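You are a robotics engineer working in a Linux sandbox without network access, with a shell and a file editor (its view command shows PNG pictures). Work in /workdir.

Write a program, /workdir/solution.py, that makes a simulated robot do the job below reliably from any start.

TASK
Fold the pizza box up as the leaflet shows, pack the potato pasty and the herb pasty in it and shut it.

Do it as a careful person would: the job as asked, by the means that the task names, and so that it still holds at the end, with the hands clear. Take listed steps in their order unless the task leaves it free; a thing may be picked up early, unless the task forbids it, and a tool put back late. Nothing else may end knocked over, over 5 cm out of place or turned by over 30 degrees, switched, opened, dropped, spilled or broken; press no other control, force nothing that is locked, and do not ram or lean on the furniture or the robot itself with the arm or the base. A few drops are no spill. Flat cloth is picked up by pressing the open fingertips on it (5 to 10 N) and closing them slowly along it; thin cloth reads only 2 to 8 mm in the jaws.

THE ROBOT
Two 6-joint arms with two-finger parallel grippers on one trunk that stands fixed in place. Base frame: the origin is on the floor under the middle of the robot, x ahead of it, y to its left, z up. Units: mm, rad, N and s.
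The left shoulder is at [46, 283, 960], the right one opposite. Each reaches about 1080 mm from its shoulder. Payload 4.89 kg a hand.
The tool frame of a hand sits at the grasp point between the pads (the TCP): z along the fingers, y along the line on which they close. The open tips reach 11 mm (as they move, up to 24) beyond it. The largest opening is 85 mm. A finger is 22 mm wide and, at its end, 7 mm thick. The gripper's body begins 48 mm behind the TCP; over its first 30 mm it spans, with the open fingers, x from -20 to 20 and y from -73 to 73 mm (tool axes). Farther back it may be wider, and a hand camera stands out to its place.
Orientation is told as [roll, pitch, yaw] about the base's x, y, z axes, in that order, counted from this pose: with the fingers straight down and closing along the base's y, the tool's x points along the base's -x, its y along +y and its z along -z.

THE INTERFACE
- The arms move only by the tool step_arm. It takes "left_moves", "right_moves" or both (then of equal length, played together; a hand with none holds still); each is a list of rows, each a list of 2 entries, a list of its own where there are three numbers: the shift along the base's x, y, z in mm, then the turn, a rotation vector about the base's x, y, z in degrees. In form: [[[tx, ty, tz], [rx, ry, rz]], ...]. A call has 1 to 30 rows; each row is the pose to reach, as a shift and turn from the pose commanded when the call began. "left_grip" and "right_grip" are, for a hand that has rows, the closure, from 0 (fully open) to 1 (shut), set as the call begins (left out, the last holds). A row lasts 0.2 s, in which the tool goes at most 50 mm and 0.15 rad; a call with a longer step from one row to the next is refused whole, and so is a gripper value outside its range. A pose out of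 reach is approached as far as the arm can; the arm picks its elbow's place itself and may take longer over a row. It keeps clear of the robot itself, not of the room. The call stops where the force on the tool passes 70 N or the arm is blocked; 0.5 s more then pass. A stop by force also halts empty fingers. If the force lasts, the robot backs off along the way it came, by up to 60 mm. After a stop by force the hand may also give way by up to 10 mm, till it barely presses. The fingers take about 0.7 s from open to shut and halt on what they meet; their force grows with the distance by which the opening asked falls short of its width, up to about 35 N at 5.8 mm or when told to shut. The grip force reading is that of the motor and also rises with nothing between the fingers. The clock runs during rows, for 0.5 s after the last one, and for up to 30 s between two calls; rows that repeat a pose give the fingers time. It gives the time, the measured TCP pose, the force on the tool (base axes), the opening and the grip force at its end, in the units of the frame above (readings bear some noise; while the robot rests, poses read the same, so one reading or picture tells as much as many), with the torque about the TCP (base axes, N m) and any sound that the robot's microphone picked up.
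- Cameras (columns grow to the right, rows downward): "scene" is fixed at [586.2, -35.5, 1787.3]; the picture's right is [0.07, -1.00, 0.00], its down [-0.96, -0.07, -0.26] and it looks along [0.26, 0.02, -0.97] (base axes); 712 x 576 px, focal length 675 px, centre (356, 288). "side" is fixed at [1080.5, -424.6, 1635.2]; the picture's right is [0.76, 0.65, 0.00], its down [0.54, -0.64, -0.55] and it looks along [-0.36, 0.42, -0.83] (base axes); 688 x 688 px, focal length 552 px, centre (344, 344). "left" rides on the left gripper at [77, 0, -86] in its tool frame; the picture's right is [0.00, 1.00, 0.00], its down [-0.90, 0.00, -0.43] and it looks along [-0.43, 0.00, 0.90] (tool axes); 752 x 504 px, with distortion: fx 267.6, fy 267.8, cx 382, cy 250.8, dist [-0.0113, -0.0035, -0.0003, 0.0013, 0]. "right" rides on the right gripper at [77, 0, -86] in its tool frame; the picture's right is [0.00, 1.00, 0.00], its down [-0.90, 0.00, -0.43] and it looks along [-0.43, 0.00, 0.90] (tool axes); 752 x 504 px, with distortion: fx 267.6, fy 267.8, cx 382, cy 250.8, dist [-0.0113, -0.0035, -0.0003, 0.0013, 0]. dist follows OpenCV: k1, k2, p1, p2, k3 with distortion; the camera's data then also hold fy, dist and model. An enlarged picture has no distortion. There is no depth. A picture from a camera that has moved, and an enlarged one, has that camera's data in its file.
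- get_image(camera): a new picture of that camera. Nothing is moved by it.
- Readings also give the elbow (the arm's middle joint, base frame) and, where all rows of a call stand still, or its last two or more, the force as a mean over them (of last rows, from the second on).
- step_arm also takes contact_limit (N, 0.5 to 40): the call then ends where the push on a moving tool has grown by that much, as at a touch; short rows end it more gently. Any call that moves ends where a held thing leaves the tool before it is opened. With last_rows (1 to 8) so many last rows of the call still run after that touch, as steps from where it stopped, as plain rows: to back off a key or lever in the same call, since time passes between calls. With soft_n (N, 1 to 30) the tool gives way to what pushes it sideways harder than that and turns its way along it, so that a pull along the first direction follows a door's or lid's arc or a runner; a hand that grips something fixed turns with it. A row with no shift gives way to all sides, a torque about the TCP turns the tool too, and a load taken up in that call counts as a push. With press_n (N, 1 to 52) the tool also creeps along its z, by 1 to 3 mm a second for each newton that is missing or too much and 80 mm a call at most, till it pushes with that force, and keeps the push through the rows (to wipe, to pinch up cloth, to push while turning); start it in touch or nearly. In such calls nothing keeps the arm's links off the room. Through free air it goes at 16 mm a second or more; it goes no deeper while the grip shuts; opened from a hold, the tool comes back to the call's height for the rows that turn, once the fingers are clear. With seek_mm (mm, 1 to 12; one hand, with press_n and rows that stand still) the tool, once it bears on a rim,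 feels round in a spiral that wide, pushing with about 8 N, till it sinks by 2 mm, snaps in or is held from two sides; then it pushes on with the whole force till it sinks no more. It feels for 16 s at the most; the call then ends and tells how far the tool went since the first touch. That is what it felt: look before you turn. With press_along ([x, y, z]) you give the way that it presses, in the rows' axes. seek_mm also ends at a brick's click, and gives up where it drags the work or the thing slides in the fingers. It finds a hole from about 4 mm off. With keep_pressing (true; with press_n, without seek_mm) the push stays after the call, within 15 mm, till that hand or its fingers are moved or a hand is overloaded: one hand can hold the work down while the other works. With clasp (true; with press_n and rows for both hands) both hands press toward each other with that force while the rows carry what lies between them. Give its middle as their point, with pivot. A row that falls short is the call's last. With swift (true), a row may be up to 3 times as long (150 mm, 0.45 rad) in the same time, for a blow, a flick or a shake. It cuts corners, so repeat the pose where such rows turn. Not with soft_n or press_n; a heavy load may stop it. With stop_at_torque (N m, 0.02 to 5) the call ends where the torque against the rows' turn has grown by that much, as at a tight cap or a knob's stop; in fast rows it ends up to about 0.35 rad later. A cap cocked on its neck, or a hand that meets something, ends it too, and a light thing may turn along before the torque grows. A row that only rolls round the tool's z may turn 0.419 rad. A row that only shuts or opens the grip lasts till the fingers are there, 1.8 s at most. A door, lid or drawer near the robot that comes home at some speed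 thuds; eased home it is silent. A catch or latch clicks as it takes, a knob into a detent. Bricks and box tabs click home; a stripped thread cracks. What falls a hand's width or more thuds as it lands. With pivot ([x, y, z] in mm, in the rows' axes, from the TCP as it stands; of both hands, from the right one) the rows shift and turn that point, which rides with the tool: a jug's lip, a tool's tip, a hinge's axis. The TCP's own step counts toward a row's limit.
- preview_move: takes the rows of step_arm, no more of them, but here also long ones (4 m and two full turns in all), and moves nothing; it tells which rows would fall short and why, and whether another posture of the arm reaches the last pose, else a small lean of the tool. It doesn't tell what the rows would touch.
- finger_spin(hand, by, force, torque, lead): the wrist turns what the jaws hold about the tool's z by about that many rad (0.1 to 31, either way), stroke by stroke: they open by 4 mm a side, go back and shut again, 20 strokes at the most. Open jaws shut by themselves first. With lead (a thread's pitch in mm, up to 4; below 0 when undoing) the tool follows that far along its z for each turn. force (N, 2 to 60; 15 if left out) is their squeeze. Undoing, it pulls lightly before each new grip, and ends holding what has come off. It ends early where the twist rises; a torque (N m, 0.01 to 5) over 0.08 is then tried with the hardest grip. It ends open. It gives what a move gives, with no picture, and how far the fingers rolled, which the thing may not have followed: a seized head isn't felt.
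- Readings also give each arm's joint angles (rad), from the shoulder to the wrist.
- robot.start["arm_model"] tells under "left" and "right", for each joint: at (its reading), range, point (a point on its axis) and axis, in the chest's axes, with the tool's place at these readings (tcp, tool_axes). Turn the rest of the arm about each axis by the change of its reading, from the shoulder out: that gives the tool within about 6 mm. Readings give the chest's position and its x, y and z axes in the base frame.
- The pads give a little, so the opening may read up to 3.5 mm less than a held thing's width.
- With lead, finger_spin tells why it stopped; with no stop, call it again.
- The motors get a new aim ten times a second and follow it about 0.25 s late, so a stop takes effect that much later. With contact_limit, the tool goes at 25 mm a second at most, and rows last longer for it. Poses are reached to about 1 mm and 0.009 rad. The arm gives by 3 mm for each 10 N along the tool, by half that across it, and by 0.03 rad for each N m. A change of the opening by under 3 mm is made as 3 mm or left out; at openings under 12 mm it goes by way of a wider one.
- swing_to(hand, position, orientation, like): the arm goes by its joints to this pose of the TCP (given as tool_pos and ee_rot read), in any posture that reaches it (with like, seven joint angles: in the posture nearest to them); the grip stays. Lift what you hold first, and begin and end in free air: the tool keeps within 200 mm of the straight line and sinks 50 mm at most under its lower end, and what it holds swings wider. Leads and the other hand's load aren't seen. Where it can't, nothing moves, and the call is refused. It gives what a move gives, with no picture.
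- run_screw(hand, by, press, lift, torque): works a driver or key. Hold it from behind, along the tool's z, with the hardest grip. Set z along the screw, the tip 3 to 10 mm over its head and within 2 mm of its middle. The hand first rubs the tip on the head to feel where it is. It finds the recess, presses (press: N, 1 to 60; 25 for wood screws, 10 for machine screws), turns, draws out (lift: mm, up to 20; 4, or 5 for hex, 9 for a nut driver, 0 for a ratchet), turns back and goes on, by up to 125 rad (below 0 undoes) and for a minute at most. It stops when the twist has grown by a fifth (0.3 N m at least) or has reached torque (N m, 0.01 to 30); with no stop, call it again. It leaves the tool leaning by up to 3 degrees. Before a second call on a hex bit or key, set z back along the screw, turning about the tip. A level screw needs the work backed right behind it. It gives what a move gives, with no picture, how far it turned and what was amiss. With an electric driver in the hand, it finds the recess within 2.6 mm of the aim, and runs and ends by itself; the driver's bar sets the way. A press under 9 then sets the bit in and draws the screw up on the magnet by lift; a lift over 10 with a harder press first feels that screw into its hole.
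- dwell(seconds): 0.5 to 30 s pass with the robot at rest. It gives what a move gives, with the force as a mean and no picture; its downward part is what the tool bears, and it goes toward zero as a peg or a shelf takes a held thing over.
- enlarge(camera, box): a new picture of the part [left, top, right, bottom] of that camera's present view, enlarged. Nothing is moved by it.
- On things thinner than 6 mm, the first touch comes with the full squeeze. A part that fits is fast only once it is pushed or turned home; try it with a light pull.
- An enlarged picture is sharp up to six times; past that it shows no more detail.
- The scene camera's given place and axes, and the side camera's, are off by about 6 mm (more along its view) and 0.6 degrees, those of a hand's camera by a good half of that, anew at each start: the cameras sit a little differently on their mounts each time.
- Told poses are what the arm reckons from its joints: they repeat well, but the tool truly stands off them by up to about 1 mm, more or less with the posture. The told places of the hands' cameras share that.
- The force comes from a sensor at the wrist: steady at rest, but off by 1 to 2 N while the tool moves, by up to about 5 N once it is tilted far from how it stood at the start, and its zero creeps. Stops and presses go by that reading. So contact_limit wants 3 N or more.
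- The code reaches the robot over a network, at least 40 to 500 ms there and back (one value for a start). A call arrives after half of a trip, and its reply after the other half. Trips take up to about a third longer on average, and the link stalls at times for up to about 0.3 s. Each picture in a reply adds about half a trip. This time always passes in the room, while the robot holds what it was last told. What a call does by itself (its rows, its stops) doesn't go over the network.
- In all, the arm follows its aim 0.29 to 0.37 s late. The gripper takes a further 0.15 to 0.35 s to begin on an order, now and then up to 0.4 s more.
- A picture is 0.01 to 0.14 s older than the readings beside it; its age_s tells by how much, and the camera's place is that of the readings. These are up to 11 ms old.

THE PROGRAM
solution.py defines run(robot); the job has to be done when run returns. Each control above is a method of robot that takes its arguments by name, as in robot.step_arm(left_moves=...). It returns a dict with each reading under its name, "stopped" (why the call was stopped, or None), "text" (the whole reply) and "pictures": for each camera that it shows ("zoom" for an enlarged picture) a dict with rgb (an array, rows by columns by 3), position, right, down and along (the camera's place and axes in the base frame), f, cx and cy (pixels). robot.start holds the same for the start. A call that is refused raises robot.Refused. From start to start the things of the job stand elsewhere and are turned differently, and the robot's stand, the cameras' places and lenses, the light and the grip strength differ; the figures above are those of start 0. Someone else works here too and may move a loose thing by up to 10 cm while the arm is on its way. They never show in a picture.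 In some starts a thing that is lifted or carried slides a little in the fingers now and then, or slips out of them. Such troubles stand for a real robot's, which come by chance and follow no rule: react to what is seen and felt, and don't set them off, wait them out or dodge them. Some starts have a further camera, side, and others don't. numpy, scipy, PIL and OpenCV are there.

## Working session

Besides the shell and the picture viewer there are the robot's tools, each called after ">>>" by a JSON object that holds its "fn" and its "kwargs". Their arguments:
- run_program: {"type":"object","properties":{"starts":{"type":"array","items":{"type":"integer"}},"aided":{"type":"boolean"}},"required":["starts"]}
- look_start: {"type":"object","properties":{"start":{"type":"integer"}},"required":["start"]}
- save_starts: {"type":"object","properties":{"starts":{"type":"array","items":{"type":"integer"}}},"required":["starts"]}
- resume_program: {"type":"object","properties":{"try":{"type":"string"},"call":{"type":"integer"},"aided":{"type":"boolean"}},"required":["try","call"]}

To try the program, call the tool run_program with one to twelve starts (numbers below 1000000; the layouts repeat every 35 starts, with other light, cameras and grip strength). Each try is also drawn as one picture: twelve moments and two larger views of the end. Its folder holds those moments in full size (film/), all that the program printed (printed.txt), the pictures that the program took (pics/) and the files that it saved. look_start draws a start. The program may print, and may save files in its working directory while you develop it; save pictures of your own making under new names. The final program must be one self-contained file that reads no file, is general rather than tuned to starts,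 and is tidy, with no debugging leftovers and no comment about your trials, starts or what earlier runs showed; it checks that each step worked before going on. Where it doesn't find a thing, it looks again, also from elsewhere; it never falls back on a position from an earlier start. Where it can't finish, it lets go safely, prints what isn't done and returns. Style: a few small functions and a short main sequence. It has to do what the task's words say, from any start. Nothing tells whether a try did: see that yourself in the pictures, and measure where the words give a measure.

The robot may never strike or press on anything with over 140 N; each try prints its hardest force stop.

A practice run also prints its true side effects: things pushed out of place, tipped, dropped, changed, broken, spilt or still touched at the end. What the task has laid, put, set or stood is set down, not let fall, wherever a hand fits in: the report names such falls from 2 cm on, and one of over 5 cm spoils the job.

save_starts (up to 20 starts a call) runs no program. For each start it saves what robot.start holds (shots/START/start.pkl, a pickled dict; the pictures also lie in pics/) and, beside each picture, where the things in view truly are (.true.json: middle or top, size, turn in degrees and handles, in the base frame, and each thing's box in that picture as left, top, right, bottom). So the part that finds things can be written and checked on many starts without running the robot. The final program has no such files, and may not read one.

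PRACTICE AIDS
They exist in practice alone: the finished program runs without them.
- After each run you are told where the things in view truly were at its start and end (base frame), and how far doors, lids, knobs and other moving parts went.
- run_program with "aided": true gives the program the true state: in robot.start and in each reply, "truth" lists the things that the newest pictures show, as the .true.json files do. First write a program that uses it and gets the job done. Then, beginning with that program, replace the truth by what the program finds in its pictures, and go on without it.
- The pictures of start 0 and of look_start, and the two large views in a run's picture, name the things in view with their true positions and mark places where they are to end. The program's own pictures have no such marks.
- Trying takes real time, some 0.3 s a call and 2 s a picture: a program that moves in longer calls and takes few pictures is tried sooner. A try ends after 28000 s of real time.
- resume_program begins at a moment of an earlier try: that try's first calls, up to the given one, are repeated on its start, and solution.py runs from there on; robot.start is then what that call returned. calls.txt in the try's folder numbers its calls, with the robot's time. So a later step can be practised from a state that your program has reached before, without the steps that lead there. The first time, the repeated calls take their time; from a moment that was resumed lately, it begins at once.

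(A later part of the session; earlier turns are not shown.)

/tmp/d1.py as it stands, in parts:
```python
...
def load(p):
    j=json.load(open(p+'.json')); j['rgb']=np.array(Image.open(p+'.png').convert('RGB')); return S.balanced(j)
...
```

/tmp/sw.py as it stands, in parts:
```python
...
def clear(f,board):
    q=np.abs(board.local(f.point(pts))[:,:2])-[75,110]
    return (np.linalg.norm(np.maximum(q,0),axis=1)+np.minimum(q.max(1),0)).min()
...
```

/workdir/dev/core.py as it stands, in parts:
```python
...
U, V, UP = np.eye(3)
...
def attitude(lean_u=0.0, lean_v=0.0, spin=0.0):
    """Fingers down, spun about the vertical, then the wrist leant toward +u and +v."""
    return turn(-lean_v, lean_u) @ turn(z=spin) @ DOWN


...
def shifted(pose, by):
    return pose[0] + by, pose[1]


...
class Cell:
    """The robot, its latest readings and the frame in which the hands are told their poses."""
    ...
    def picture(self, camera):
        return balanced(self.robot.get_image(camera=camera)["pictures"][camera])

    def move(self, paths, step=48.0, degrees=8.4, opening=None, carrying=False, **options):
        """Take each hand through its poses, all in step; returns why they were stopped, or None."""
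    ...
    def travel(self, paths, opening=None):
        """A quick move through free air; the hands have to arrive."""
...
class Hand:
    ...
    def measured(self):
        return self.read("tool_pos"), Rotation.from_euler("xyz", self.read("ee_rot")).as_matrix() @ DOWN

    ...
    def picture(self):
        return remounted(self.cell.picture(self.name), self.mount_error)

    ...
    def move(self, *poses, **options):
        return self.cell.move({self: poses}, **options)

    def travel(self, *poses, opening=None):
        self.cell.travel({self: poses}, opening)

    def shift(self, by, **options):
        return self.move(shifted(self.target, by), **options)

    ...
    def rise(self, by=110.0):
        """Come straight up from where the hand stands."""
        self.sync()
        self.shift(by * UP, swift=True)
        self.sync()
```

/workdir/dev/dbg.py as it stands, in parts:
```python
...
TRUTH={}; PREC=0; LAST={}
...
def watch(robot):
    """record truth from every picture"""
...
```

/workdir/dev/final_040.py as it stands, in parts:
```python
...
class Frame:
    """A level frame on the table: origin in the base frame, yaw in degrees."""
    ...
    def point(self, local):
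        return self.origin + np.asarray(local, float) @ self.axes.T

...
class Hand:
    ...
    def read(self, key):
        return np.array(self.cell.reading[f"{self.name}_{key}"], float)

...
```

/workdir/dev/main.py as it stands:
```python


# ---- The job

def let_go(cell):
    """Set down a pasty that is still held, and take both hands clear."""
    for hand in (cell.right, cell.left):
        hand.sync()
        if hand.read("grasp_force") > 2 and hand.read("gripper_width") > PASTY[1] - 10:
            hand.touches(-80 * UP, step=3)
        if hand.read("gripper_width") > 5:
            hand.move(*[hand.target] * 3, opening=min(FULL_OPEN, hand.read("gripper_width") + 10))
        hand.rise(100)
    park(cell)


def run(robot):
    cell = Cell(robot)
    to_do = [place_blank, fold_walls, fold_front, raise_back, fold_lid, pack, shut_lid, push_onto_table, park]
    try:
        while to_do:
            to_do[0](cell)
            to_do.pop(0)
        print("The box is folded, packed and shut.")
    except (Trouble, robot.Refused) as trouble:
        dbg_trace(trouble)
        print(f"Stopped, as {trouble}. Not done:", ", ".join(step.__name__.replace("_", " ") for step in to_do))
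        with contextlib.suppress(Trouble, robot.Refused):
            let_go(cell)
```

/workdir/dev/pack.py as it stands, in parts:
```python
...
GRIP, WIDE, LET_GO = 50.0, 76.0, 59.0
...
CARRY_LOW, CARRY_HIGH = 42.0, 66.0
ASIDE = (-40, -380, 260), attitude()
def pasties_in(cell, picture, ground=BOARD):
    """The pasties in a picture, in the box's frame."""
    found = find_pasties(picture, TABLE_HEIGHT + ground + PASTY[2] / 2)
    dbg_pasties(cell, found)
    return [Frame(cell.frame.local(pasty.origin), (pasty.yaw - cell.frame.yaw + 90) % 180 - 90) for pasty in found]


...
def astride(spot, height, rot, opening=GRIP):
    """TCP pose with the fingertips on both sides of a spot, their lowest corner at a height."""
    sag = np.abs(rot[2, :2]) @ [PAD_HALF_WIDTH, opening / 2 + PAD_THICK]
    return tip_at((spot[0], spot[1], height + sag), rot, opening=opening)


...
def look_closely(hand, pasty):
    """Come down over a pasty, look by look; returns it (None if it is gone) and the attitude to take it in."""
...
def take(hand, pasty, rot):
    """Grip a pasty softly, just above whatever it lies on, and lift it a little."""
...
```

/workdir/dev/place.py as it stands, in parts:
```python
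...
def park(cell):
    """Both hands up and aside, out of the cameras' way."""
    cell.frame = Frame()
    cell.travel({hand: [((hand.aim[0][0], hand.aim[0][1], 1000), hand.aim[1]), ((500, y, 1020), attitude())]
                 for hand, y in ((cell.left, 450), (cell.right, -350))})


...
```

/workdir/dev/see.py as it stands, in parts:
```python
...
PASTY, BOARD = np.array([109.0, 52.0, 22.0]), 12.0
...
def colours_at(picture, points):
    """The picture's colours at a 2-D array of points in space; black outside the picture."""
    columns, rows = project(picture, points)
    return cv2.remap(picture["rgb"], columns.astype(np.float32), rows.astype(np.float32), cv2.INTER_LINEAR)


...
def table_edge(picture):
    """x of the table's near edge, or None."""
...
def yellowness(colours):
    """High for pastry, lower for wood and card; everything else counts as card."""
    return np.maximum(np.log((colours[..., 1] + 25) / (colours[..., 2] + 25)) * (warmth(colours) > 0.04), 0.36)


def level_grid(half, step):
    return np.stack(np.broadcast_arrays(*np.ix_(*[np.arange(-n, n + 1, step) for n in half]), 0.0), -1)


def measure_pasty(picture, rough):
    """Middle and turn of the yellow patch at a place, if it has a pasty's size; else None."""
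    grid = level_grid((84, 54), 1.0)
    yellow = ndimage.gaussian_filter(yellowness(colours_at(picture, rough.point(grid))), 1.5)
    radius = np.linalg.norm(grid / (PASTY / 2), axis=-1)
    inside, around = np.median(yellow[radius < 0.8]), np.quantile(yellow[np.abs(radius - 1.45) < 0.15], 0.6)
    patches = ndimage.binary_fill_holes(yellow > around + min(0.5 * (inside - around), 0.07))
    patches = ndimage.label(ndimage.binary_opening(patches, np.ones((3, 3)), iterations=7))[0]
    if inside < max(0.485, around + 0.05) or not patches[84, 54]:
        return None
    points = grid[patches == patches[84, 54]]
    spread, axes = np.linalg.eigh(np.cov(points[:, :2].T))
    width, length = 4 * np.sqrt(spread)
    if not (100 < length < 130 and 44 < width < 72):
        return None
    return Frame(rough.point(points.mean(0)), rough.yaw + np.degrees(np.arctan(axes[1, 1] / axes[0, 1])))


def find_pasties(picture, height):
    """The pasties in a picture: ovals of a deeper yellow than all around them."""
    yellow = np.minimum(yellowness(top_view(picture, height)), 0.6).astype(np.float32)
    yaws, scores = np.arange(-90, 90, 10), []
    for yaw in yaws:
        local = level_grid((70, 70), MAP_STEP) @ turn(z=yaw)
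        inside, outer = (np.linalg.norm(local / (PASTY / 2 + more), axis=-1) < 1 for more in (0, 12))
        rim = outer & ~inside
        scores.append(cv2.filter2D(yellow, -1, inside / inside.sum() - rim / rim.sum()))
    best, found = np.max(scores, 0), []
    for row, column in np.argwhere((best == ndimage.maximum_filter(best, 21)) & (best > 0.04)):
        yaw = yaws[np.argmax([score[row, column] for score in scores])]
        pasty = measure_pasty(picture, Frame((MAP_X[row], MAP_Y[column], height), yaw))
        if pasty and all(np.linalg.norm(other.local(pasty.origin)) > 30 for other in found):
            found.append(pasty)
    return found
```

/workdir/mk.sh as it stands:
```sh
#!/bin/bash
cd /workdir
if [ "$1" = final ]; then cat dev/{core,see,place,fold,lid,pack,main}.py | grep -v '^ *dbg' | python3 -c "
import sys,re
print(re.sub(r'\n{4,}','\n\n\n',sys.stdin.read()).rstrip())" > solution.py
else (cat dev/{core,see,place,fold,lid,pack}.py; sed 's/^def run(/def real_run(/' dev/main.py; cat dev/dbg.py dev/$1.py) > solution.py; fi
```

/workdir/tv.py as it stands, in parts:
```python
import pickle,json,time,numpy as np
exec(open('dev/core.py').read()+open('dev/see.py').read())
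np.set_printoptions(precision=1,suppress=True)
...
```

View /tmp/m.png

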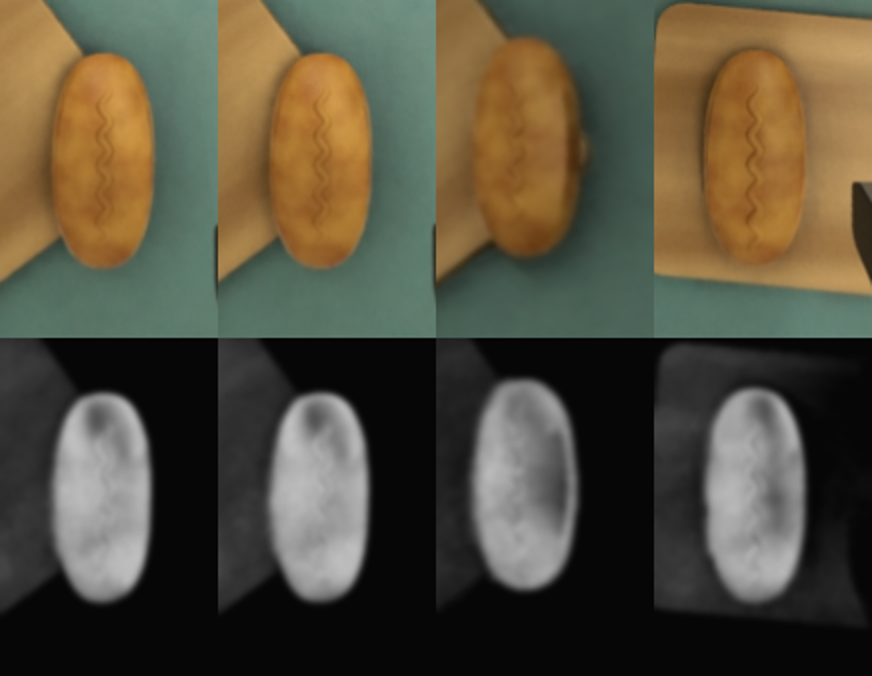

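```bash
cd /workdir && python3 - <<'EOF'
s=open('dev/see.py').read()
a=s.index('def measure_pasty'); b=s.index('def find_pasties')
s=s[:a]+'''def measure_pasty(picture, rough):
    """Middle and turn of the yellow patch at a place, if it has a pasty's size; else None."""
    grid = level_grid((84, 54), 1.0)
    yellow = ndimage.gaussian_filter(yellowness(colours_at(picture, rough.point(grid))), 1.5)
    radius = np.linalg.norm(grid / (PASTY / 2), axis=-1)
    inside = np.median(yellow[radius < 0.8])
    for around in np.quantile(yellow[np.abs(radius - 1.45) < 0.15], [0.6, 0.8, 0.95]):
        patches = ndimage.binary_fill_holes(yellow > around + min(0.5 * (inside - around), 0.07))
        patches = ndimage.label(ndimage.binary_opening(patches, np.ones((3, 3)), iterations=7))[0]
        if inside > max(0.485, around + 0.05) and patches[84, 54]:
            points = grid[patches == patches[84, 54]]
            spread, axes = np.linalg.eigh(np.cov(points[:, :2].T))
            width, length = 4 * np.sqrt(spread)
            if 100 < length < 130 and 44 < width < 72:
                return Frame(rough.point(points.mean(0)), rough.yaw + np.degrees(np.arctan(axes[1, 1] / axes[0, 1])))
    return None


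'''+s[b:]
open('dev/see.py','w').write(s)
EOF
./mk.sh final; cat > /tmp/d2.py <<'EOF'
import sys,glob,json,numpy as np
sys.path.insert(0,'/tmp'); sys.path.insert(0,'/workdir/dev'); from d1 import *
import final_040 as O
np.set_printoptions(precision=0,suppress=True)
def f(L): return [(int(p.origin[0]),int(p.origin[1]),int(p.yaw)) for p in L]
n=0
for p in sorted(glob.glob('/workdir/runs/040_*/pics/*_right.png')+glob.glob('/workdir/runs/040_*/pics/*_scene.png')):
    pic=load(p[:-4]); a,b=f(O.find_pasties(pic,763)),f(S.find_pasties(pic,763)); n+=1
    if a!=b: print(p[14:],a,b)
print(n)
for s in range(20):
    for cam in('scene','right'):
        p=f'/workdir/shots/{s}/pics/000_{cam}'; T=json.load(open(p+'.true.json')); T=T if isinstance(T,list) else T['things']
        T=[t for t in T if 'pasty' in t['name']]; F=S.find_pasties(load(p),763)
        e=[int(min([np.linalg.norm(x.origin-t['centre']) for t in T]+[999])) for x in F]
        if cam=='scene' and len(F)!=2 or max(e+[0])>20: print(s,cam,len(T),e)
EOF
timeout 570 python3 /tmp/d2.py
```

```text
040_start5/pics/319_right.png [] [(805, -170, 45)]
040_start5/pics/324_right.png [] [(805, -170, 45)]
040_start5/pics/329_right.png [] [(805, -170, 45)]
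040_start5/pics/334_right.png [] [(805, -170, 45)]
040_start5/pics/339_right.png [] [(805, -170, 45)]
040_start5/pics/344_right.png [] [(805, -170, 45)]
040_start5/pics/349_right.png [] [(805, -170, 45)]
146
7 scene 2 [26, 26]
12 scene 2 [23, 24]
```

```bash
cd /workdir && cat > dev/grip.py <<'EOF'
def main(robot):
    robot=watch(robot); cell=Cell(robot); park(cell); hand=cell.right
    cell.frame=Frame((table_edge(cell.picture('scene'))+52,99,740))
    global dbg, dbg_pasties
    line=[]
    def dbg(tag,h,*m,**k):
        if tag in('probed','gripped'): line.append(f"{m[0] if tag=='gripped' else 'p'}/{h.read('gripper_width')}:{m[-1]}")
    dbg_pasties=lambda *a:None
    hand.travel(ASIDE,opening=WIDE)
    for pasty in sorted([p for p in pasties_in(cell,cell.picture('scene'))],key=lambda p:np.linalg.norm(hand.away(p.origin))):
        for n in range(3):
            p,rot=look_closely(hand,pasty)
            if p is None or rot is None: print('skip',p and 'far'); break
            pasty=p; name=min(('herb pasty','potato pasty'),key=lambda n:np.linalg.norm(cell.frame.point(p.origin)-TRUTH[n]['centre']))
            line.clear()
            if not take(hand,p,rot): print(name[0],*line,'NOT TAKEN'); continue
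            top=hand.target; r2=attitude(-np.degrees(np.arcsin(abs(rot[2,0]))))
            away=astride(p.origin*.6,CARRY_HIGH,r2)
            lost=hand.move(away,step=30,carrying=True); hand.picture(); t=TRUTH[name]
            s=f"held {hand.read('gripper_width')}:{hand.read('grasp_force')} z{t['centre'][2]-hand.measured()[0][2]:.0f} tilt{t['tilt']}"
            lost=lost or hand.move(top,astride(p.origin,BOARD+8,rot),step=30,carrying=True) 
            if not lost: hand.shift(-7*UP,contact_limit=3,step=2,carrying=True)
            hand.move(*[shifted(hand.target,UP)]*3,opening=LET_GO); hand.rise(90)
            print(name[0],*line,s,'LOST' if lost else '')
            if lost: break
EOF
./mk.sh grip
```

```text
(no output)
```

>>> {"fn": "run_program", "kwargs": {"starts": [5,38,7,16,37,47,12,14,4,15,36,54], "aided": true}}

```text
start 5: the program ran to its end; ended at 187 s after 126 calls; force stops 0; side effects: none; picture: runs/044_start5/film.png
truly, at the start (base frame, mm): pizza box middle [777.0, 70.0, 741.0], turned -17.0 degrees; potato pasty middle [935.0, -233.0, 763.0], turned 87.0 degrees; pizza box inside top [778.0, 71.0, 743.0], turned -17.0 degrees; herb pasty middle [836.0, -220.0, 763.0], turned 78.0 degrees; pizza box left side middle [676.0, 101.0, 741.0], turned to 0.0 degrees (shut 90.0, open 0.0); pizza box left back ear middle [709.0, 207.0, 741.0], turned to 0.0 degrees (shut 90.0, open 0.0); pizza box left front ear middle [643.0, -6.0, 741.0], turned to -0.0 degrees (shut 90.0, open 0.0); pizza box left lid wing middle [752.0, 309.0, 741.0], turned to 0.0 degrees (shut 90.0, open 0.0); pizza box back wall middle [811.0, 176.0, 741.0], turned to -0.0 degrees (shut 90.0, open 0.0); pizza box front wall middle [744.0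, -37.0, 741.0], turned to -0.0 degrees (shut 90.0, open 0.0); pizza box lid middle [842.0, 277.0, 741.0], turned to 0.0 degrees (shut 90.0, open 0.0); pizza box wall top middle [736.0, -63.0, 741.0], turned to -0.0 degrees (shut 90.0, open 0.0); pizza box inner wall middle [728.0, -89.0, 741.0], turned to 0.0 degrees (shut 90.0, open 0.0); cooling board middle [886.0, -226.0, 746.0], turned 82.0 degrees
truly, at the end (base frame, mm): pizza box middle [777.0, 70.0, 741.0], turned -17.0 degrees; potato pasty middle [946.0, -234.0, 763.0], turned 86.0 degrees; pizza box inside top [778.0, 71.0, 743.0], turned -17.0 degrees; herb pasty middle [847.0, -223.0, 763.0], turned 78.0 degrees; cooling board middle [886.0, -226.0, 746.0], turned 82.0 degrees; pizza box right front ear middle [845.0, -69.0, 741.0], turned to -0.0 degrees (shut 90.0, open 0.0); pizza box inner wall middle [728.0, -89.0, 741.0], turned to 0.0 degrees (shut 90.0, open 0.0); pizza box wall top middle [736.0, -63.0, 741.0], turned to -0.0 degrees (shut 90.0, open 0.0); pizza box right side middle [879.0, 38.0, 741.0], turned to 0.0 degrees (shut 90.0, open 0.0); pizza box front wall middle [744.0, -37.0, 741.0], turned to -0.0 degrees (shut 90.0, open 0.0); pizza box left lid wing middle [752.0, 309.0, 741.0], turned to 0.0 degrees (shut 90.0, open 0.0); pizza box left front ear middle [643.0, -6.0, 741.0], turned to -0.0 degrees (shut 90.0, open 0.0); pizza box right back ear middle [912.0, 144.0, 741.0], turned to 0.0 degrees (shut 90.0, open 0.0); pizza box leaflet middle [1108.0, 150.0, 873.0], turned -103.0 degrees; pizza box left back ear middle [709.0, 207.0, 741.0], turned to 0.0 degrees (shut 90.0, open 0.0)
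truly, parts that move: pizza box left side turns from 90 (shut) to 0 (open) degrees: 0 at the start, 0 to 0 on the way, 0 at the end; pizza box left back ear turns from 90 (shut) to 0 (open) degrees: 0 at the start, 0 to 0 on the way, 0 at the end; pizza box left front ear turns from 90 (shut) to 0 (open) degrees: -0 at the start, -0 to -0 on the way, -0 at the end; pizza box left lid wing turns from 90 (shut) to 0 (open) degrees: 0 at the start, 0 to 0 on the way, 0 at the end; pizza box back wall turns from 90 (shut) to 0 (open) degrees: -0 at the start, -0 to -0 on the way, -0 at the end; pizza box front wall turns from 90 (shut) to 0 (open) degrees: -0 at the start, -0 to -0 on the way, -0 at the end; pizza box lid turns from 90 (shut) to 0 (open) degrees: 0 at the start, 0 to 0 on the way, 0 at the end; pizza box wall top turns from 90 (shut) to 0 (open) degrees: -0 at the start, -0 to -0 on the way, -0 at the end
h p/54.4:0.0 50.5/50.8:1.6 49.8/50.8:2.6 held 50.8:2.0 z-12 tilt0 
h p/54.4:0.0 50.5/50.8:2.2 held 50.8:1.6 z-13 tilt0 
  76s EXTRA None stopped in row 3 (right hand): the held thing left the tool; the commanded pose is now the measured one
  80s EXTRA None stopped in row 3 (right hand): the held thing left the tool; the commanded pose is now the measured one
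  87s EXTRA None stopped in row 3 (right hand): the held thing left the tool; the commanded pose is now the measured one
h p/53.6:0.1 50.5/51.2:1.5 49.8/59.2:1.5 49.1/49.6:0.1 48.4/49.2:1.3 47.7/48.4:4.1 held 48.4:3.2 z-12 tilt0 
p p/54.0:0.1 50.5/52.0:1.4 49.8/51.6:5.5 held 51.6:6.7 z-12 tilt0 
p p/54.0:0.0 50.5/51.6:1.0 49.8/51.6:5.7 held 51.6:6.6 z-12 tilt0 
p p/54.0:0.1 50.5/51.6:2.1 held 51.6:1.6 z-12 tilt0

start 38: the program ran to its end; ended at 80 s after 58 calls; force stops 0; side effects: none; picture: runs/044_start38/film.png
truly, at the start (base frame, mm): pizza box middle [753.0, 183.0, 741.0], turned -14.0 degrees; potato pasty middle [913.0, -200.0, 763.0], turned 110.0 degrees; pizza box inside top [753.0, 185.0, 743.0], turned -14.0 degrees; herb pasty middle [816.0, -227.0, 763.0], turned 101.0 degrees; cooling board middle [865.0, -213.0, 746.0], turned 105.0 degrees; pizza box left back ear middle [676.0, 315.0, 741.0], turned to 0.0 degrees (shut 90.0, open 0.0); pizza box back wall middle [779.0, 291.0, 741.0], turned to -0.0 degrees (shut 90.0, open 0.0); pizza box left side middle [649.0, 208.0, 741.0], turned to -0.0 degrees (shut 90.0, open 0.0); pizza box left lid wing middle [711.0, 420.0, 741.0], turned to 0.0 degrees (shut 90.0, open 0.0); pizza box lid middle [804.0, 394.0, 741.0], turned to 0.0 degrees (shut 90.0, open 0.0); pizza box right back ear middle [882.0, 266.0, 741.0], turned to 0.0 degrees (shut 90.0, open 0.0); pizza box left front ear middle [623.0, 99.0, 741.0], turned to -0.0 degrees (shut 90.0, open 0.0); pizza box right side middle [856.0, 158.0, 741.0], turned to 0.0 degrees (shut 90.0, open 0.0); pizza box right lid wing middle [898.0, 375.0, 741.0], turned to 0.0 degrees (shut 90.0, open 0.0); pizza box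 front wall middle [727.0, 75.0, 741.0], turned to -0.0 degrees (shut 90.0, open 0.0); pizza box lid flap middle [827.0, 493.0, 741.0], turned to 0.0 degrees (shut 90.0, open 0.0)
truly, at the end (base frame, mm): pizza box middle [753.0, 183.0, 741.0], turned -14.0 degrees; potato pasty middle [914.0, -201.0, 763.0], turned 110.0 degrees; pizza box inside top [753.0, 185.0, 743.0], turned -14.0 degrees; herb pasty middle [817.0, -227.0, 763.0], turned 101.0 degrees; cooling board middle [865.0, -213.0, 746.0], turned 105.0 degrees; pizza box right front ear middle [829.0, 49.0, 741.0], turned to -0.0 degrees (shut 90.0, open 0.0); pizza box inner wall middle [714.0, 21.0, 741.0], turned to 0.0 degrees (shut 90.0, open 0.0); pizza box wall top middle [720.0, 48.0, 741.0], turned to -0.0 degrees (shut 90.0, open 0.0); pizza box left lid wing middle [711.0, 420.0, 741.0], turned to 0.0 degrees (shut 90.0, open 0.0); pizza box front wall middle [727.0, 75.0, 741.0], turned to -0.0 degrees (shut 90.0, open 0.0); pizza box left back ear middle [676.0, 315.0, 741.0], turned to 0.0 degrees (shut 90.0, open 0.0); pizza box right side middle [856.0, 158.0, 741.0], turned to 0.0 degrees (shut 90.0, open 0.0); pizza box left side middle [649.0, 208.0, 741.0], turned to -0.0 degrees (shut 90.0, open 0.0); pizza box lid middle [804.0, 394.0, 741.0], turned to 0.0 degrees (shut 90.0, open 0.0); pizza box back wall middle [779.0, 291.0, 741.0], turned to -0.0 degrees (shut 90.0, open 0.0); pizza box lid flap middle [827.0, 493.0, 741.0], turned to 0.0 degrees (shut 90.0, open 0.0)
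truly, parts that move: pizza box left back ear turns from 90 (shut) to 0 (open) degrees: 0 at the start, 0 to 0 on the way, 0 at the end; pizza box back wall turns from 90 (shut) to 0 (open) degrees: -0 at the start, -0 to -0 on the way, -0 at the end; pizza box left side turns from 90 (shut) to 0 (open) degrees: -0 at the start, -0 to -0 on the way, -0 at the end; pizza box left lid wing turns from 90 (shut) to 0 (open) degrees: 0 at the start, 0 to 0 on the way, 0 at the end; pizza box lid turns from 90 (shut) to 0 (open) degrees: 0 at the start, 0 to 0 on the way, 0 at the end; pizza box right back ear turns from 90 (shut) to 0 (open) degrees: 0 at the start, 0 to 0 on the way, 0 at the end; pizza box left front ear turns from 90 (shut) to 0 (open) degrees: -0 at the start, -0 to -0 on the way, -0 at the end; pizza box right side turns from 90 (shut) to 0 (open) degrees: 0 at the start, 0 to 0 on the way, 0 at the end
p p/54.4:0.0 50.5/51.6:3.6 held 51.6:3.2 z-11 tilt0 
p p/54.4:0.1 50.5/51.6:2.6 held 51.6:2.9 z-12 tilt0 
p p/54.4:0.1 50.5/51.6:3.5 held 51.6:2.9 z-12 tilt0

start 7: the program ran to its end; ended at 112 s after 79 calls; force stops 0; side effects: none; picture: runs/044_start7/film.png
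truly, at the start (base frame, mm): pizza box middle [785.0, 49.0, 741.0], turned -20.0 degrees; potato pasty middle [1017.0, -207.0, 763.0], turned 114.0 degrees; pizza box inside top [785.0, 51.0, 743.0], turned -20.0 degrees; herb pasty middle [923.0, -240.0, 763.0], turned 105.0 degrees; pizza box left back ear middle [724.0, 190.0, 741.0], turned to 0.0 degrees (shut 90.0, open 0.0); pizza box left side middle [685.0, 86.0, 741.0], turned to 0.0 degrees (shut 90.0, open 0.0); pizza box left lid wing middle [772.0, 289.0, 741.0], turned to 0.0 degrees (shut 90.0, open 0.0); pizza box back wall middle [824.0, 154.0, 741.0], turned to -0.0 degrees (shut 90.0, open 0.0); pizza box lid middle [861.0, 253.0, 741.0], turned to 0.0 degrees (shut 90.0, open 0.0); pizza box left front ear middle [646.0, -19.0, 741.0], turned to -0.0 degrees (shut 90.0, open 0.0); pizza box right back ear middle [923.0, 116.0, 741.0], turned to 0.0 degrees (shut 90.0, open 0.0); pizza box front wall middle [746.0, -55.0, 741.0], turned to -0.0 degrees (shut 90.0, open 0.0); pizza box lid flap middle [896.0, 348.0, 741.0], turned to 0.0 degrees (shut 90.0, open 0.0); pizza box right side middle [884.0, 12.0, 741.0], turned to 0.0 degrees (shut 90.0, open 0.0); pizza box right lid wing middle [952.0, 222.0, 741.0], turned to 0.0 degrees (shut 90.0, open 0.0); pizza box wall top middle [736.0, -81.0, 741.0], turned to -0.0 degrees (shut 90.0, open 0.0)
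truly, at the end (base frame, mm): pizza box middle [785.0, 49.0, 741.0], turned -20.0 degrees; potato pasty middle [1017.0, -207.0, 763.0], turned 114.0 degrees; pizza box inside top [785.0, 51.0, 743.0], turned -20.0 degrees; herb pasty middle [918.0, -241.0, 763.0], turned 105.0 degrees; cooling board middle [970.0, -223.0, 746.0], turned 109.0 degrees; pizza box right front ear middle [845.0, -93.0, 741.0], turned to -0.0 degrees (shut 90.0, open 0.0); pizza box right side middle [884.0, 12.0, 741.0], turned to 0.0 degrees (shut 90.0, open 0.0); pizza box inner wall middle [726.0, -107.0, 741.0], turned to 0.0 degrees (shut 90.0, open 0.0); pizza box wall top middle [736.0, -81.0, 741.0], turned to -0.0 degrees (shut 90.0, open 0.0); pizza box front wall middle [746.0, -55.0, 741.0], turned to -0.0 degrees (shut 90.0, open 0.0); pizza box right back ear middle [923.0, 116.0, 741.0], turned to 0.0 degrees (shut 90.0, open 0.0); pizza box left lid wing middle [772.0, 289.0, 741.0], turned to 0.0 degrees (shut 90.0, open 0.0); pizza box leaflet middle [1098.0, 213.0, 873.0], turned -99.0 degrees; pizza box back wall middle [824.0, 154.0, 741.0], turned to -0.0 degrees (shut 90.0, open 0.0); pizza box left back ear middle [724.0, 190.0, 741.0], turned to 0.0 degrees (shut 90.0, open 0.0); pizza box left front ear middle [646.0, -19.0, 741.0], turned to -0.0 degrees (shut 90.0, open 0.0)
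truly, parts that move: pizza box left back ear turns from 90 (shut) to 0 (open) degrees: 0 at the start, 0 to 0 on the way, 0 at the end; pizza box left side turns from 90 (shut) to 0 (open) degrees: 0 at the start, 0 to 0 on the way, 0 at the end; pizza box left lid wing turns from 90 (shut) to 0 (open) degrees: 0 at the start, 0 to 0 on the way, 0 at the end; pizza box back wall turns from 90 (shut) to 0 (open) degrees: -0 at the start, -0 to -0 on the way, -0 at the end; pizza box lid turns from 90 (shut) to 0 (open) degrees: 0 at the start, 0 to 0 on the way, 0 at the end; pizza box left front ear turns from 90 (shut) to 0 (open) degrees: -0 at the start, -0 to -0 on the way, -0 at the end; pizza box right back ear turns from 90 (shut) to 0 (open) degrees: 0 at the start, 0 to 0 on the way, 0 at the end; pizza box front wall turns from 90 (shut) to 0 (open) degrees: -0 at the start, -0 to -0 on the way, -0 at the end
h p/54.5:0.0 50.5/50.8:1.5 49.8/50.8:2.2 held 50.4:1.6 z-12 tilt0 
h p/54.5:0.0 50.5/50.8:1.5 49.8/50.8:2.1 held 50.4:1.7 z-12 tilt0 
h p/54.5:0.0 50.5/50.8:1.5 49.8/50.8:1.7 49.1/50.4:2.9 held 50.4:2.1 z-12 tilt0 
skip far

start 16: the program ran to its end; ended at 222 s after 134 calls; force stops 0; side effects: none; picture: runs/044_start16/film.png
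truly, at the start (base frame, mm): pizza box middle [843.0, 187.0, 741.0], turned 35.0 degrees; potato pasty middle [772.0, -97.0, 763.0], turned -129.0 degrees; pizza box inside top [842.0, 189.0, 743.0], turned 35.0 degrees; herb pasty middle [844.0, -167.0, 763.0], turned -138.0 degrees; cooling board middle [808.0, -132.0, 746.0], turned -134.0 degrees; pizza box left lid wing middle [639.0, 314.0, 741.0], turned to 0.0 degrees (shut 90.0, open 0.0); pizza box lid flap middle [662.0, 450.0, 741.0], turned to 0.0 degrees (shut 90.0, open 0.0); pizza box lid middle [720.0, 366.0, 741.0], turned to 0.0 degrees (shut 90.0, open 0.0); pizza box left back ear middle [693.0, 218.0, 741.0], turned to 0.0 degrees (shut 90.0, open 0.0); pizza box back wall middle [780.0, 279.0, 741.0], turned to -0.0 degrees (shut 90.0, open 0.0); pizza box right lid wing middle [797.0, 423.0, 741.0], turned to 0.0 degrees (shut 90.0, open 0.0); pizza box left front ear middle [819.0, 34.0, 741.0], turned to -0.0 degrees (shut 90.0, open 0.0); pizza box right back ear middle [867.0, 338.0, 741.0], turned to 0.0 degrees (shut 90.0, open 0.0); pizza box left side middle [755.0, 127.0, 741.0], turned to 0.0 degrees (shut 90.0, open 0.0)
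truly, at the end (base frame, mm): pizza box middle [843.0, 187.0, 741.0], turned 35.0 degrees; potato pasty middle [769.0, -94.0, 763.0], turned -129.0 degrees; pizza box inside top [842.0, 189.0, 743.0], turned 35.0 degrees; herb pasty middle [841.0, -164.0, 763.0], turned -138.0 degrees; cooling board middle [808.0, -132.0, 746.0], turned -134.0 degrees; pizza box left front ear middle [819.0, 34.0, 741.0], turned to -0.0 degrees (shut 90.0, open 0.0); pizza box inner wall middle [937.0, 50.0, 741.0], turned to 0.0 degrees (shut 90.0, open 0.0); pizza box wall top middle [922.0, 73.0, 741.0], turned to -0.0 degrees (shut 90.0, open 0.0); pizza box front wall middle [906.0, 96.0, 741.0], turned to -0.0 degrees (shut 90.0, open 0.0); pizza box lid flap middle [662.0, 450.0, 741.0], turned to 0.0 degrees (shut 90.0, open 0.0); pizza box left side middle [755.0, 127.0, 741.0], turned to 0.0 degrees (shut 90.0, open 0.0); pizza box left lid wing middle [639.0, 314.0, 741.0], turned to 0.0 degrees (shut 90.0, open 0.0); pizza box lid middle [720.0, 366.0, 741.0], turned to 0.0 degrees (shut 90.0, open 0.0); pizza box right front ear middle [994.0, 155.0, 741.0], turned to -0.0 degrees (shut 90.0, open 0.0); pizza box right lid wing middle [797.0, 423.0, 741.0], turned to 0.0 degrees (shut 90.0, open 0.0); pizza box left back ear middle [693.0, 218.0, 741.0], turned to 0.0 degrees (shut 90.0, open 0.0)
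truly, parts that move: pizza box left lid wing turns from 90 (shut) to 0 (open) degrees: 0 at the start, 0 to 0 on the way, 0 at the end; pizza box lid flap turns from 90 (shut) to 0 (open) degrees: 0 at the start, 0 to 0 on the way, 0 at the end; pizza box lid turns from 90 (shut) to 0 (open) degrees: 0 at the start, 0 to 0 on the way, 0 at the end; pizza box left back ear turns from 90 (shut) to 0 (open) degrees: 0 at the start, 0 to 0 on the way, 0 at the end; pizza box back wall turns from 90 (shut) to 0 (open) degrees: -0 at the start, -0 to -0 on the way, -0 at the end; pizza box right lid wing turns from 90 (shut) to 0 (open) degrees: 0 at the start, 0 to 0 on the way, 0 at the end; pizza box left front ear turns from 90 (shut) to 0 (open) degrees: -0 at the start, -0 to -0 on the way, -0 at the end; pizza box right back ear turns from 90 (shut) to 0 (open) degrees: 0 at the start, 0 to 0 on the way, 0 at the end
p p/54.4:0.1 50.5/52.0:3.3 held 52.0:3.3 z-12 tilt0 
p p/54.4:0.2 50.5/51.6:3.2 held 51.6:2.9 z-12 tilt0 
p p/54.4:0.1 50.5/52.0:2.7 held 51.6:3.3 z-12 tilt0 
h p/54.4:0.1 50.5/50.8:1.6 49.8/50.8:1.6 49.1/50.4:2.2 held 50.4:1.8 z-12 tilt0 
  150s EXTRA None stopped in row 3 (right hand): the held thing left the tool; the commanded pose is now the measured one
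h p/54.0:0.1 50.5/51.2:0.8 49.8/50.0:0.2 49.1/49.2:0.1 48.4/48.4:1.1 47.7/48.0:1.9 held 48.0:1.4 z-12 tilt0 
h p/54.0:0.0 50.5/50.8:0.1 49.8/50.0:0.1 49.1/49.2:0.6 48.4/48.4:0.9 47.7/48.0:1.1 47.0/48.0:2.3 held 48.0:2.3 z-12 tilt0

start 37: the program ran to its end; ended at 164 s after 124 calls; force stops 0; side effects: none; picture: runs/044_start37/film.png
truly, at the start (base frame, mm): pizza box middle [802.0, 175.0, 741.0], turned 20.0 degrees; potato pasty middle [861.0, -200.0, 763.0], turned 56.0 degrees; pizza box inside top [802.0, 177.0, 743.0], turned 20.0 degrees; herb pasty middle [782.0, -138.0, 763.0], turned 47.0 degrees; pizza box left back ear middle [665.0, 244.0, 741.0], turned to 0.0 degrees (shut 90.0, open 0.0); cooling board middle [821.0, -169.0, 746.0], turned 51.0 degrees; pizza box left lid wing middle [638.0, 350.0, 741.0], turned to 0.0 degrees (shut 90.0, open 0.0); pizza box left side middle [702.0, 139.0, 741.0], turned to 0.0 degrees (shut 90.0, open 0.0); pizza box left front ear middle [741.0, 33.0, 741.0], turned to -0.0 degrees (shut 90.0, open 0.0); pizza box back wall middle [765.0, 280.0, 741.0], turned to -0.0 degrees (shut 90.0, open 0.0); pizza box lid middle [729.0, 380.0, 741.0], turned to 0.0 degrees (shut 90.0, open 0.0); pizza box inner wall middle [859.0, 18.0, 741.0], turned to 0.0 degrees (shut 90.0, open 0.0); pizza box lid flap middle [695.0, 475.0, 741.0], turned to 0.0 degrees (shut 90.0, open 0.0); pizza box wall top middle [849.0, 44.0, 741.0], turned to -0.0 degrees (shut 90.0, open 0.0); pizza box front wall middle [840.0, 70.0, 741.0], turned to -0.0 degrees (shut 90.0, open 0.0)
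truly, at the end (base frame, mm): pizza box middle [802.0, 175.0, 741.0], turned 20.0 degrees; potato pasty middle [860.0, -200.0, 763.0], turned 56.0 degrees; pizza box inside top [802.0, 177.0, 743.0], turned 20.0 degrees; herb pasty middle [784.0, -138.0, 763.0], turned 47.0 degrees; cooling board middle [822.0, -169.0, 746.0], turned 51.0 degrees; pizza box inner wall middle [859.0, 18.0, 741.0], turned to 0.0 degrees (shut 90.0, open 0.0); pizza box wall top middle [849.0, 44.0, 741.0], turned to -0.0 degrees (shut 90.0, open 0.0); pizza box left front ear middle [741.0, 33.0, 741.0], turned to -0.0 degrees (shut 90.0, open 0.0); pizza box front wall middle [840.0, 70.0, 741.0], turned to -0.0 degrees (shut 90.0, open 0.0); pizza box left lid wing middle [638.0, 350.0, 741.0], turned to 0.0 degrees (shut 90.0, open 0.0); pizza box right front ear middle [940.0, 105.0, 741.0], turned to -0.0 degrees (shut 90.0, open 0.0); pizza box lid flap middle [695.0, 475.0, 741.0], turned to 0.0 degrees (shut 90.0, open 0.0); pizza box lid middle [729.0, 380.0, 741.0], turned to 0.0 degrees (shut 90.0, open 0.0); pizza box left back ear middle [665.0, 244.0, 741.0], turned to 0.0 degrees (shut 90.0, open 0.0); pizza box left side middle [702.0, 139.0, 741.0], turned to 0.0 degrees (shut 90.0, open 0.0); pizza box back wall middle [765.0, 280.0, 741.0], turned to -0.0 degrees (shut 90.0, open 0.0)
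truly, parts that move: pizza box left back ear turns from 90 (shut) to 0 (open) degrees: 0 at the start, 0 to 0 on the way, 0 at the end; pizza box left lid wing turns from 90 (shut) to 0 (open) degrees: 0 at the start, 0 to 0 on the way, 0 at the end; pizza box left side turns from 90 (shut) to 0 (open) degrees: 0 at the start, 0 to 0 on the way, 0 at the end; pizza box left front ear turns from 90 (shut) to 0 (open) degrees: -0 at the start, -0 to -0 on the way, -0 at the end; pizza box back wall turns from 90 (shut) to 0 (open) degrees: -0 at the start, -0 to -0 on the way, -0 at the end; pizza box lid turns from 90 (shut) to 0 (open) degrees: 0 at the start, 0 to 0 on the way, 0 at the end; pizza box inner wall turns from 90 (shut) to 0 (open) degrees: 0 at the start, 0 to 0 on the way, 0 at the end; pizza box lid flap turns from 90 (shut) to 0 (open) degrees: 0 at the start, 0 to 0 on the way, 0 at the end
h p/54.4:0.0 50.5/50.8:1.5 49.8/50.8:1.9 held 50.8:1.2 z-12 tilt0 
h p/54.4:0.1 50.5/51.2:0.8 49.8/50.8:1.2 49.1/50.4:1.7 48.4/50.0:3.3 held 50.0:2.9 z-12 tilt0 
h p/54.8:0.1 50.5/51.2:0.6 49.8/50.8:1.6 49.1/50.4:2.0 held 50.4:1.5 z-12 tilt0 
p p/54.4:0.0 50.5/52.0:2.4 held 52.0:2.1 z-12 tilt0 
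p p/54.4:0.0 50.5/51.6:2.2 held 51.6:2.6 z-12 tilt0 
p p/54.4:0.0 50.5/51.6:2.6 held 51.6:2.3 z-12 tilt0

start 47: the program ran to its end; ended at 177 s after 129 calls; force stops 0; side effects: none; picture: runs/044_start47/film.png
truly, at the start (base frame, mm): pizza box middle [852.0, 187.0, 741.0], turned 17.0 degrees; potato pasty middle [892.0, -249.0, 763.0], turned 99.0 degrees; pizza box inside top [852.0, 189.0, 743.0], turned 17.0 degrees; herb pasty middle [792.0, -256.0, 763.0], turned 90.0 degrees; pizza box left back ear middle [718.0, 262.0, 741.0], turned to 0.0 degrees (shut 90.0, open 0.0); pizza box left side middle [751.0, 156.0, 741.0], turned to 0.0 degrees (shut 90.0, open 0.0); pizza box left lid wing middle [695.0, 370.0, 741.0], turned to 0.0 degrees (shut 90.0, open 0.0); pizza box back wall middle [819.0, 294.0, 741.0], turned to -0.0 degrees (shut 90.0, open 0.0); pizza box lid middle [788.0, 395.0, 741.0], turned to 0.0 degrees (shut 90.0, open 0.0); pizza box left front ear middle [784.0, 49.0, 741.0], turned to -0.0 degrees (shut 90.0, open 0.0); pizza box front wall middle [885.0, 81.0, 741.0], turned to -0.0 degrees (shut 90.0, open 0.0); pizza box right back ear middle [921.0, 324.0, 741.0], turned to 0.0 degrees (shut 90.0, open 0.0); pizza box right side middle [954.0, 219.0, 741.0], turned to 0.0 degrees (shut 90.0, open 0.0); pizza box lid flap middle [758.0, 492.0, 741.0], turned to 0.0 degrees (shut 90.0, open 0.0); pizza box wall top middle [893.0, 54.0, 741.0], turned to -0.0 degrees (shut 90.0, open 0.0); pizza box right lid wing middle [879.0, 426.0, 741.0], turned to 0.0 degrees (shut 90.0, open 0.0)
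truly, at the end (base frame, mm): pizza box middle [852.0, 187.0, 741.0], turned 17.0 degrees; potato pasty middle [908.0, -246.0, 763.0], turned 100.0 degrees; pizza box inside top [852.0, 189.0, 743.0], turned 17.0 degrees; herb pasty middle [809.0, -256.0, 763.0], turned 90.0 degrees; cooling board middle [842.0, -252.0, 746.0], turned 94.0 degrees; pizza box inner wall middle [901.0, 28.0, 741.0], turned to 0.0 degrees (shut 90.0, open 0.0); pizza box wall top middle [893.0, 54.0, 741.0], turned to -0.0 degrees (shut 90.0, open 0.0); pizza box left front ear middle [784.0, 49.0, 741.0], turned to -0.0 degrees (shut 90.0, open 0.0); pizza box front wall middle [885.0, 81.0, 741.0], turned to -0.0 degrees (shut 90.0, open 0.0); pizza box left lid wing middle [695.0, 370.0, 741.0], turned to 0.0 degrees (shut 90.0, open 0.0); pizza box lid flap middle [758.0, 492.0, 741.0], turned to 0.0 degrees (shut 90.0, open 0.0); pizza box right front ear middle [987.0, 111.0, 741.0], turned to -0.0 degrees (shut 90.0, open 0.0); pizza box left back ear middle [718.0, 262.0, 741.0], turned to 0.0 degrees (shut 90.0, open 0.0); pizza box lid middle [788.0, 395.0, 741.0], turned to 0.0 degrees (shut 90.0, open 0.0); pizza box left side middle [751.0, 156.0, 741.0], turned to 0.0 degrees (shut 90.0, open 0.0)
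truly, parts that move: pizza box left back ear turns from 90 (shut) to 0 (open) degrees: 0 at the start, 0 to 0 on the way, 0 at the end; pizza box left side turns from 90 (shut) to 0 (open) degrees: 0 at the start, 0 to 0 on the way, 0 at the end; pizza box left lid wing turns from 90 (shut) to 0 (open) degrees: 0 at the start, 0 to 0 on the way, 0 at the end; pizza box back wall turns from 90 (shut) to 0 (open) degrees: -0 at the start, -0 to -0 on the way, -0 at the end; pizza box lid turns from 90 (shut) to 0 (open) degrees: 0 at the start, 0 to 0 on the way, 0 at the end; pizza box left front ear turns from 90 (shut) to 0 (open) degrees: -0 at the start, -0 to -0 on the way, -0 at the end; pizza box front wall turns from 90 (shut) to 0 (open) degrees: -0 at the start, -0 to -0 on the way, -0 at the end; pizza box right back ear turns from 90 (shut) to 0 (open) degrees: 0 at the start, 0 to 0 on the way, 0 at the end
h p/54.4:0.1 50.5/51.1:1.6 49.8/50.9:1.7 49.1/50.4:3.0 held 50.4:2.4 z-13 tilt0 
  64s EXTRA None stopped in row 3 (right hand): the held thing left the tool; the commanded pose is now the measured one
  68s EXTRA None stopped in row 3 (right hand): the held thing left the tool; the commanded pose is now the measured one
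h p/54.0:0.1 50.5/52.0:0.6 49.8/50.4:2.4 held 50.4:1.6 z-12 tilt1 
h p/54.4:0.4 50.5/50.9:1.1 49.8/50.4:1.9 held 50.4:1.7 z-12 tilt1 
p p/54.4:0.7 50.5/51.6:2.6 held 51.6:2.9 z-12 tilt0 
p p/54.4:0.1 50.5/51.6:2.7 held 51.6:3.4 z-12 tilt0 
p p/54.4:0.0 50.5/51.6:2.7 held 51.6:2.2 z-12 tilt0

start 12: the program ran to its end; ended at 154 s after 97 calls; force stops 0; side effects: none; picture: runs/044_start12/film.png
truly, at the start (base frame, mm): pizza box middle [852.0, 187.0, 741.0], turned 17.0 degrees; potato pasty middle [892.0, -249.0, 763.0], turned 99.0 degrees; pizza box inside top [852.0, 189.0, 743.0], turned 17.0 degrees; herb pasty middle [792.0, -256.0, 763.0], turned 90.0 degrees; pizza box left back ear middle [718.0, 262.0, 741.0], turned to 0.0 degrees (shut 90.0, open 0.0); cooling board middle [842.0, -252.0, 746.0], turned 94.0 degrees; pizza box left side middle [751.0, 156.0, 741.0], turned to 0.0 degrees (shut 90.0, open 0.0); pizza box left lid wing middle [695.0, 370.0, 741.0], turned to 0.0 degrees (shut 90.0, open 0.0); pizza box left front ear middle [784.0, 49.0, 741.0], turned to -0.0 degrees (shut 90.0, open 0.0); pizza box back wall middle [819.0, 294.0, 741.0], turned to -0.0 degrees (shut 90.0, open 0.0); pizza box lid middle [788.0, 395.0, 741.0], turned to 0.0 degrees (shut 90.0, open 0.0)
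truly, at the end (base frame, mm): pizza box middle [852.0, 187.0, 741.0], turned 17.0 degrees; potato pasty middle [900.0, -248.0, 763.0], turned 99.0 degrees; pizza box inside top [852.0, 189.0, 743.0], turned 17.0 degrees; herb pasty middle [795.0, -256.0, 763.0], turned 90.0 degrees; cooling board middle [842.0, -252.0, 746.0], turned 94.0 degrees; pizza box inner wall middle [901.0, 28.0, 741.0], turned to 0.0 degrees (shut 90.0, open 0.0); pizza box wall top middle [893.0, 54.0, 741.0], turned to -0.0 degrees (shut 90.0, open 0.0); pizza box left front ear middle [784.0, 49.0, 741.0], turned to -0.0 degrees (shut 90.0, open 0.0); pizza box front wall middle [885.0, 81.0, 741.0], turned to -0.0 degrees (shut 90.0, open 0.0); pizza box left lid wing middle [695.0, 370.0, 741.0], turned to 0.0 degrees (shut 90.0, open 0.0); pizza box lid flap middle [758.0, 492.0, 741.0], turned to 0.0 degrees (shut 90.0, open 0.0); pizza box right front ear middle [987.0, 111.0, 741.0], turned to -0.0 degrees (shut 90.0, open 0.0); pizza box left back ear middle [718.0, 262.0, 741.0], turned to 0.0 degrees (shut 90.0, open 0.0); pizza box lid middle [788.0, 395.0, 741.0], turned to 0.0 degrees (shut 90.0, open 0.0); pizza box left side middle [751.0, 156.0, 741.0], turned to 0.0 degrees (shut 90.0, open 0.0)
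truly, parts that move: pizza box left back ear turns from 90 (shut) to 0 (open) degrees: 0 at the start, 0 to 0 on the way, 0 at the end; pizza box left side turns from 90 (shut) to 0 (open) degrees: 0 at the start, 0 to 0 on the way, 0 at the end; pizza box left lid wing turns from 90 (shut) to 0 (open) degrees: 0 at the start, 0 to 0 on the way, 0 at the end; pizza box left front ear turns from 90 (shut) to 0 (open) degrees: -0 at the start, -0 to -0 on the way, -0 at the end; pizza box back wall turns from 90 (shut) to 0 (open) degrees: -0 at the start, -0 to -0 on the way, -0 at the end; pizza box lid turns from 90 (shut) to 0 (open) degrees: 0 at the start, 0 to 0 on the way, 0 at the end; pizza box lid flap turns from 90 (shut) to 0 (open) degrees: 0 at the start, 0 to 0 on the way, 0 at the end; pizza box inner wall turns from 90 (shut) to 0 (open) degrees: 0 at the start, 0 to 0 on the way, 0 at the end
h p/54.3:0.0 50.5/50.7:1.1 49.8/50.4:2.3 held 50.4:2.4 z-13 tilt0 
skip None
p p/54.1:0.0 50.5/51.5:3.9 held 51.5:4.1 z-12 tilt0 
p p/54.3:0.0 50.5/51.5:3.9 held 51.5:4.0 z-12 tilt0 
p p/54.3:0.1 50.5/51.5:3.2 held 51.5:3.4 z-12 tilt0

start 14: the program ran to its end; ended at 142 s after 88 calls; force stops 0; side effects: none; picture: runs/044_start14/film.png
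truly, at the start (base frame, mm): pizza box middle [804.0, 46.0, 741.0], turned 5.0 degrees; potato pasty middle [848.0, -280.0, 763.0], turned -75.0 degrees; pizza box inside top [804.0, 48.0, 743.0], turned 5.0 degrees; herb pasty middle [947.0, -262.0, 763.0], turned -84.0 degrees; pizza box left lid wing middle [688.0, 257.0, 741.0], turned to 0.0 degrees (shut 90.0, open 0.0); pizza box left back ear middle [688.0, 147.0, 741.0], turned to 0.0 degrees (shut 90.0, open 0.0); pizza box lid middle [784.0, 262.0, 741.0], turned to 0.0 degrees (shut 90.0, open 0.0); pizza box back wall middle [794.0, 157.0, 741.0], turned to -0.0 degrees (shut 90.0, open 0.0); pizza box lid flap middle [775.0, 363.0, 741.0], turned to 0.0 degrees (shut 90.0, open 0.0); pizza box left side middle [698.0, 36.0, 741.0], turned to 0.0 degrees (shut 90.0, open 0.0); pizza box right lid wing middle [880.0, 274.0, 741.0], turned to 0.0 degrees (shut 90.0, open 0.0); pizza box right back ear middle [899.0, 166.0, 741.0], turned to 0.0 degrees (shut 90.0, open 0.0); pizza box right side middle [910.0, 56.0, 741.0], turned to 0.0 degrees (shut 90.0, open 0.0); pizza box left front ear middle [708.0, -76.0, 741.0], turned to -0.0 degrees (shut 90.0, open 0.0); pizza box front wall middle [814.0, -65.0, 741.0], turned to -0.0 degrees (shut 90.0, open 0.0); pizza box wall top middle [816.0, -93.0, 741.0], turned to -0.0 degrees (shut 90.0, open 0.0)
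truly, at the end (base frame, mm): pizza box middle [804.0, 46.0, 741.0], turned 5.0 degrees; potato pasty middle [850.0, -279.0, 763.0], turned -75.0 degrees; pizza box inside top [804.0, 48.0, 743.0], turned 5.0 degrees; herb pasty middle [917.0, -258.0, 763.0], turned -84.0 degrees; cooling board middle [898.0, -271.0, 746.0], turned -80.0 degrees; pizza box inner wall middle [819.0, -120.0, 741.0], turned to 0.0 degrees (shut 90.0, open 0.0); pizza box wall top middle [816.0, -93.0, 741.0], turned to -0.0 degrees (shut 90.0, open 0.0); pizza box right front ear middle [920.0, -56.0, 741.0], turned to -0.0 degrees (shut 90.0, open 0.0); pizza box front wall middle [814.0, -65.0, 741.0], turned to -0.0 degrees (shut 90.0, open 0.0); pizza box left front ear middle [708.0, -76.0, 741.0], turned to -0.0 degrees (shut 90.0, open 0.0); pizza box right side middle [910.0, 56.0, 741.0], turned to 0.0 degrees (shut 90.0, open 0.0); pizza box leaflet middle [1049.0, 66.0, 873.0], turned -87.0 degrees; pizza box left side middle [698.0, 36.0, 741.0], turned to 0.0 degrees (shut 90.0, open 0.0); pizza box left lid wing middle [688.0, 257.0, 741.0], turned to 0.0 degrees (shut 90.0, open 0.0); pizza box lid flap middle [775.0, 363.0, 741.0], turned to 0.0 degrees (shut 90.0, open 0.0); pizza box right back ear middle [899.0, 166.0, 741.0], turned to 0.0 degrees (shut 90.0, open 0.0)
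truly, parts that move: pizza box left lid wing turns from 90 (shut) to 0 (open) degrees: 0 at the start, 0 to 0 on the way, 0 at the end; pizza box left back ear turns from 90 (shut) to 0 (open) degrees: 0 at the start, 0 to 0 on the way, 0 at the end; pizza box lid turns from 90 (shut) to 0 (open) degrees: 0 at the start, 0 to 0 on the way, 0 at the end; pizza box back wall turns from 90 (shut) to 0 (open) degrees: -0 at the start, -0 to -0 on the way, -0 at the end; pizza box lid flap turns from 90 (shut) to 0 (open) degrees: 0 at the start, 0 to 0 on the way, 0 at the end; pizza box left side turns from 90 (shut) to 0 (open) degrees: 0 at the start, 0 to 0 on the way, 0 at the end; pizza box right lid wing turns from 90 (shut) to 0 (open) degrees: 0 at the start, 0 to 0 on the way, 0 at the end; pizza box right back ear turns from 90 (shut) to 0 (open) degrees: 0 at the start, 0 to 0 on the way, 0 at the end
p p/54.4:0.1 50.5/52.0:2.9 held 52.0:3.1 z-12 tilt0 
p p/54.4:0.1 50.5/52.0:2.8 held 52.0:3.2 z-12 tilt0 
p p/54.4:0.0 50.5/51.5:2.6 held 51.5:2.5 z-12 tilt0 
h NOT TAKEN
h NOT TAKEN
h NOT TAKEN

start 4: the program ran to its end; ended at 104 s after 74 calls; force stops 0; side effects: none; picture: runs/044_start4/film.png
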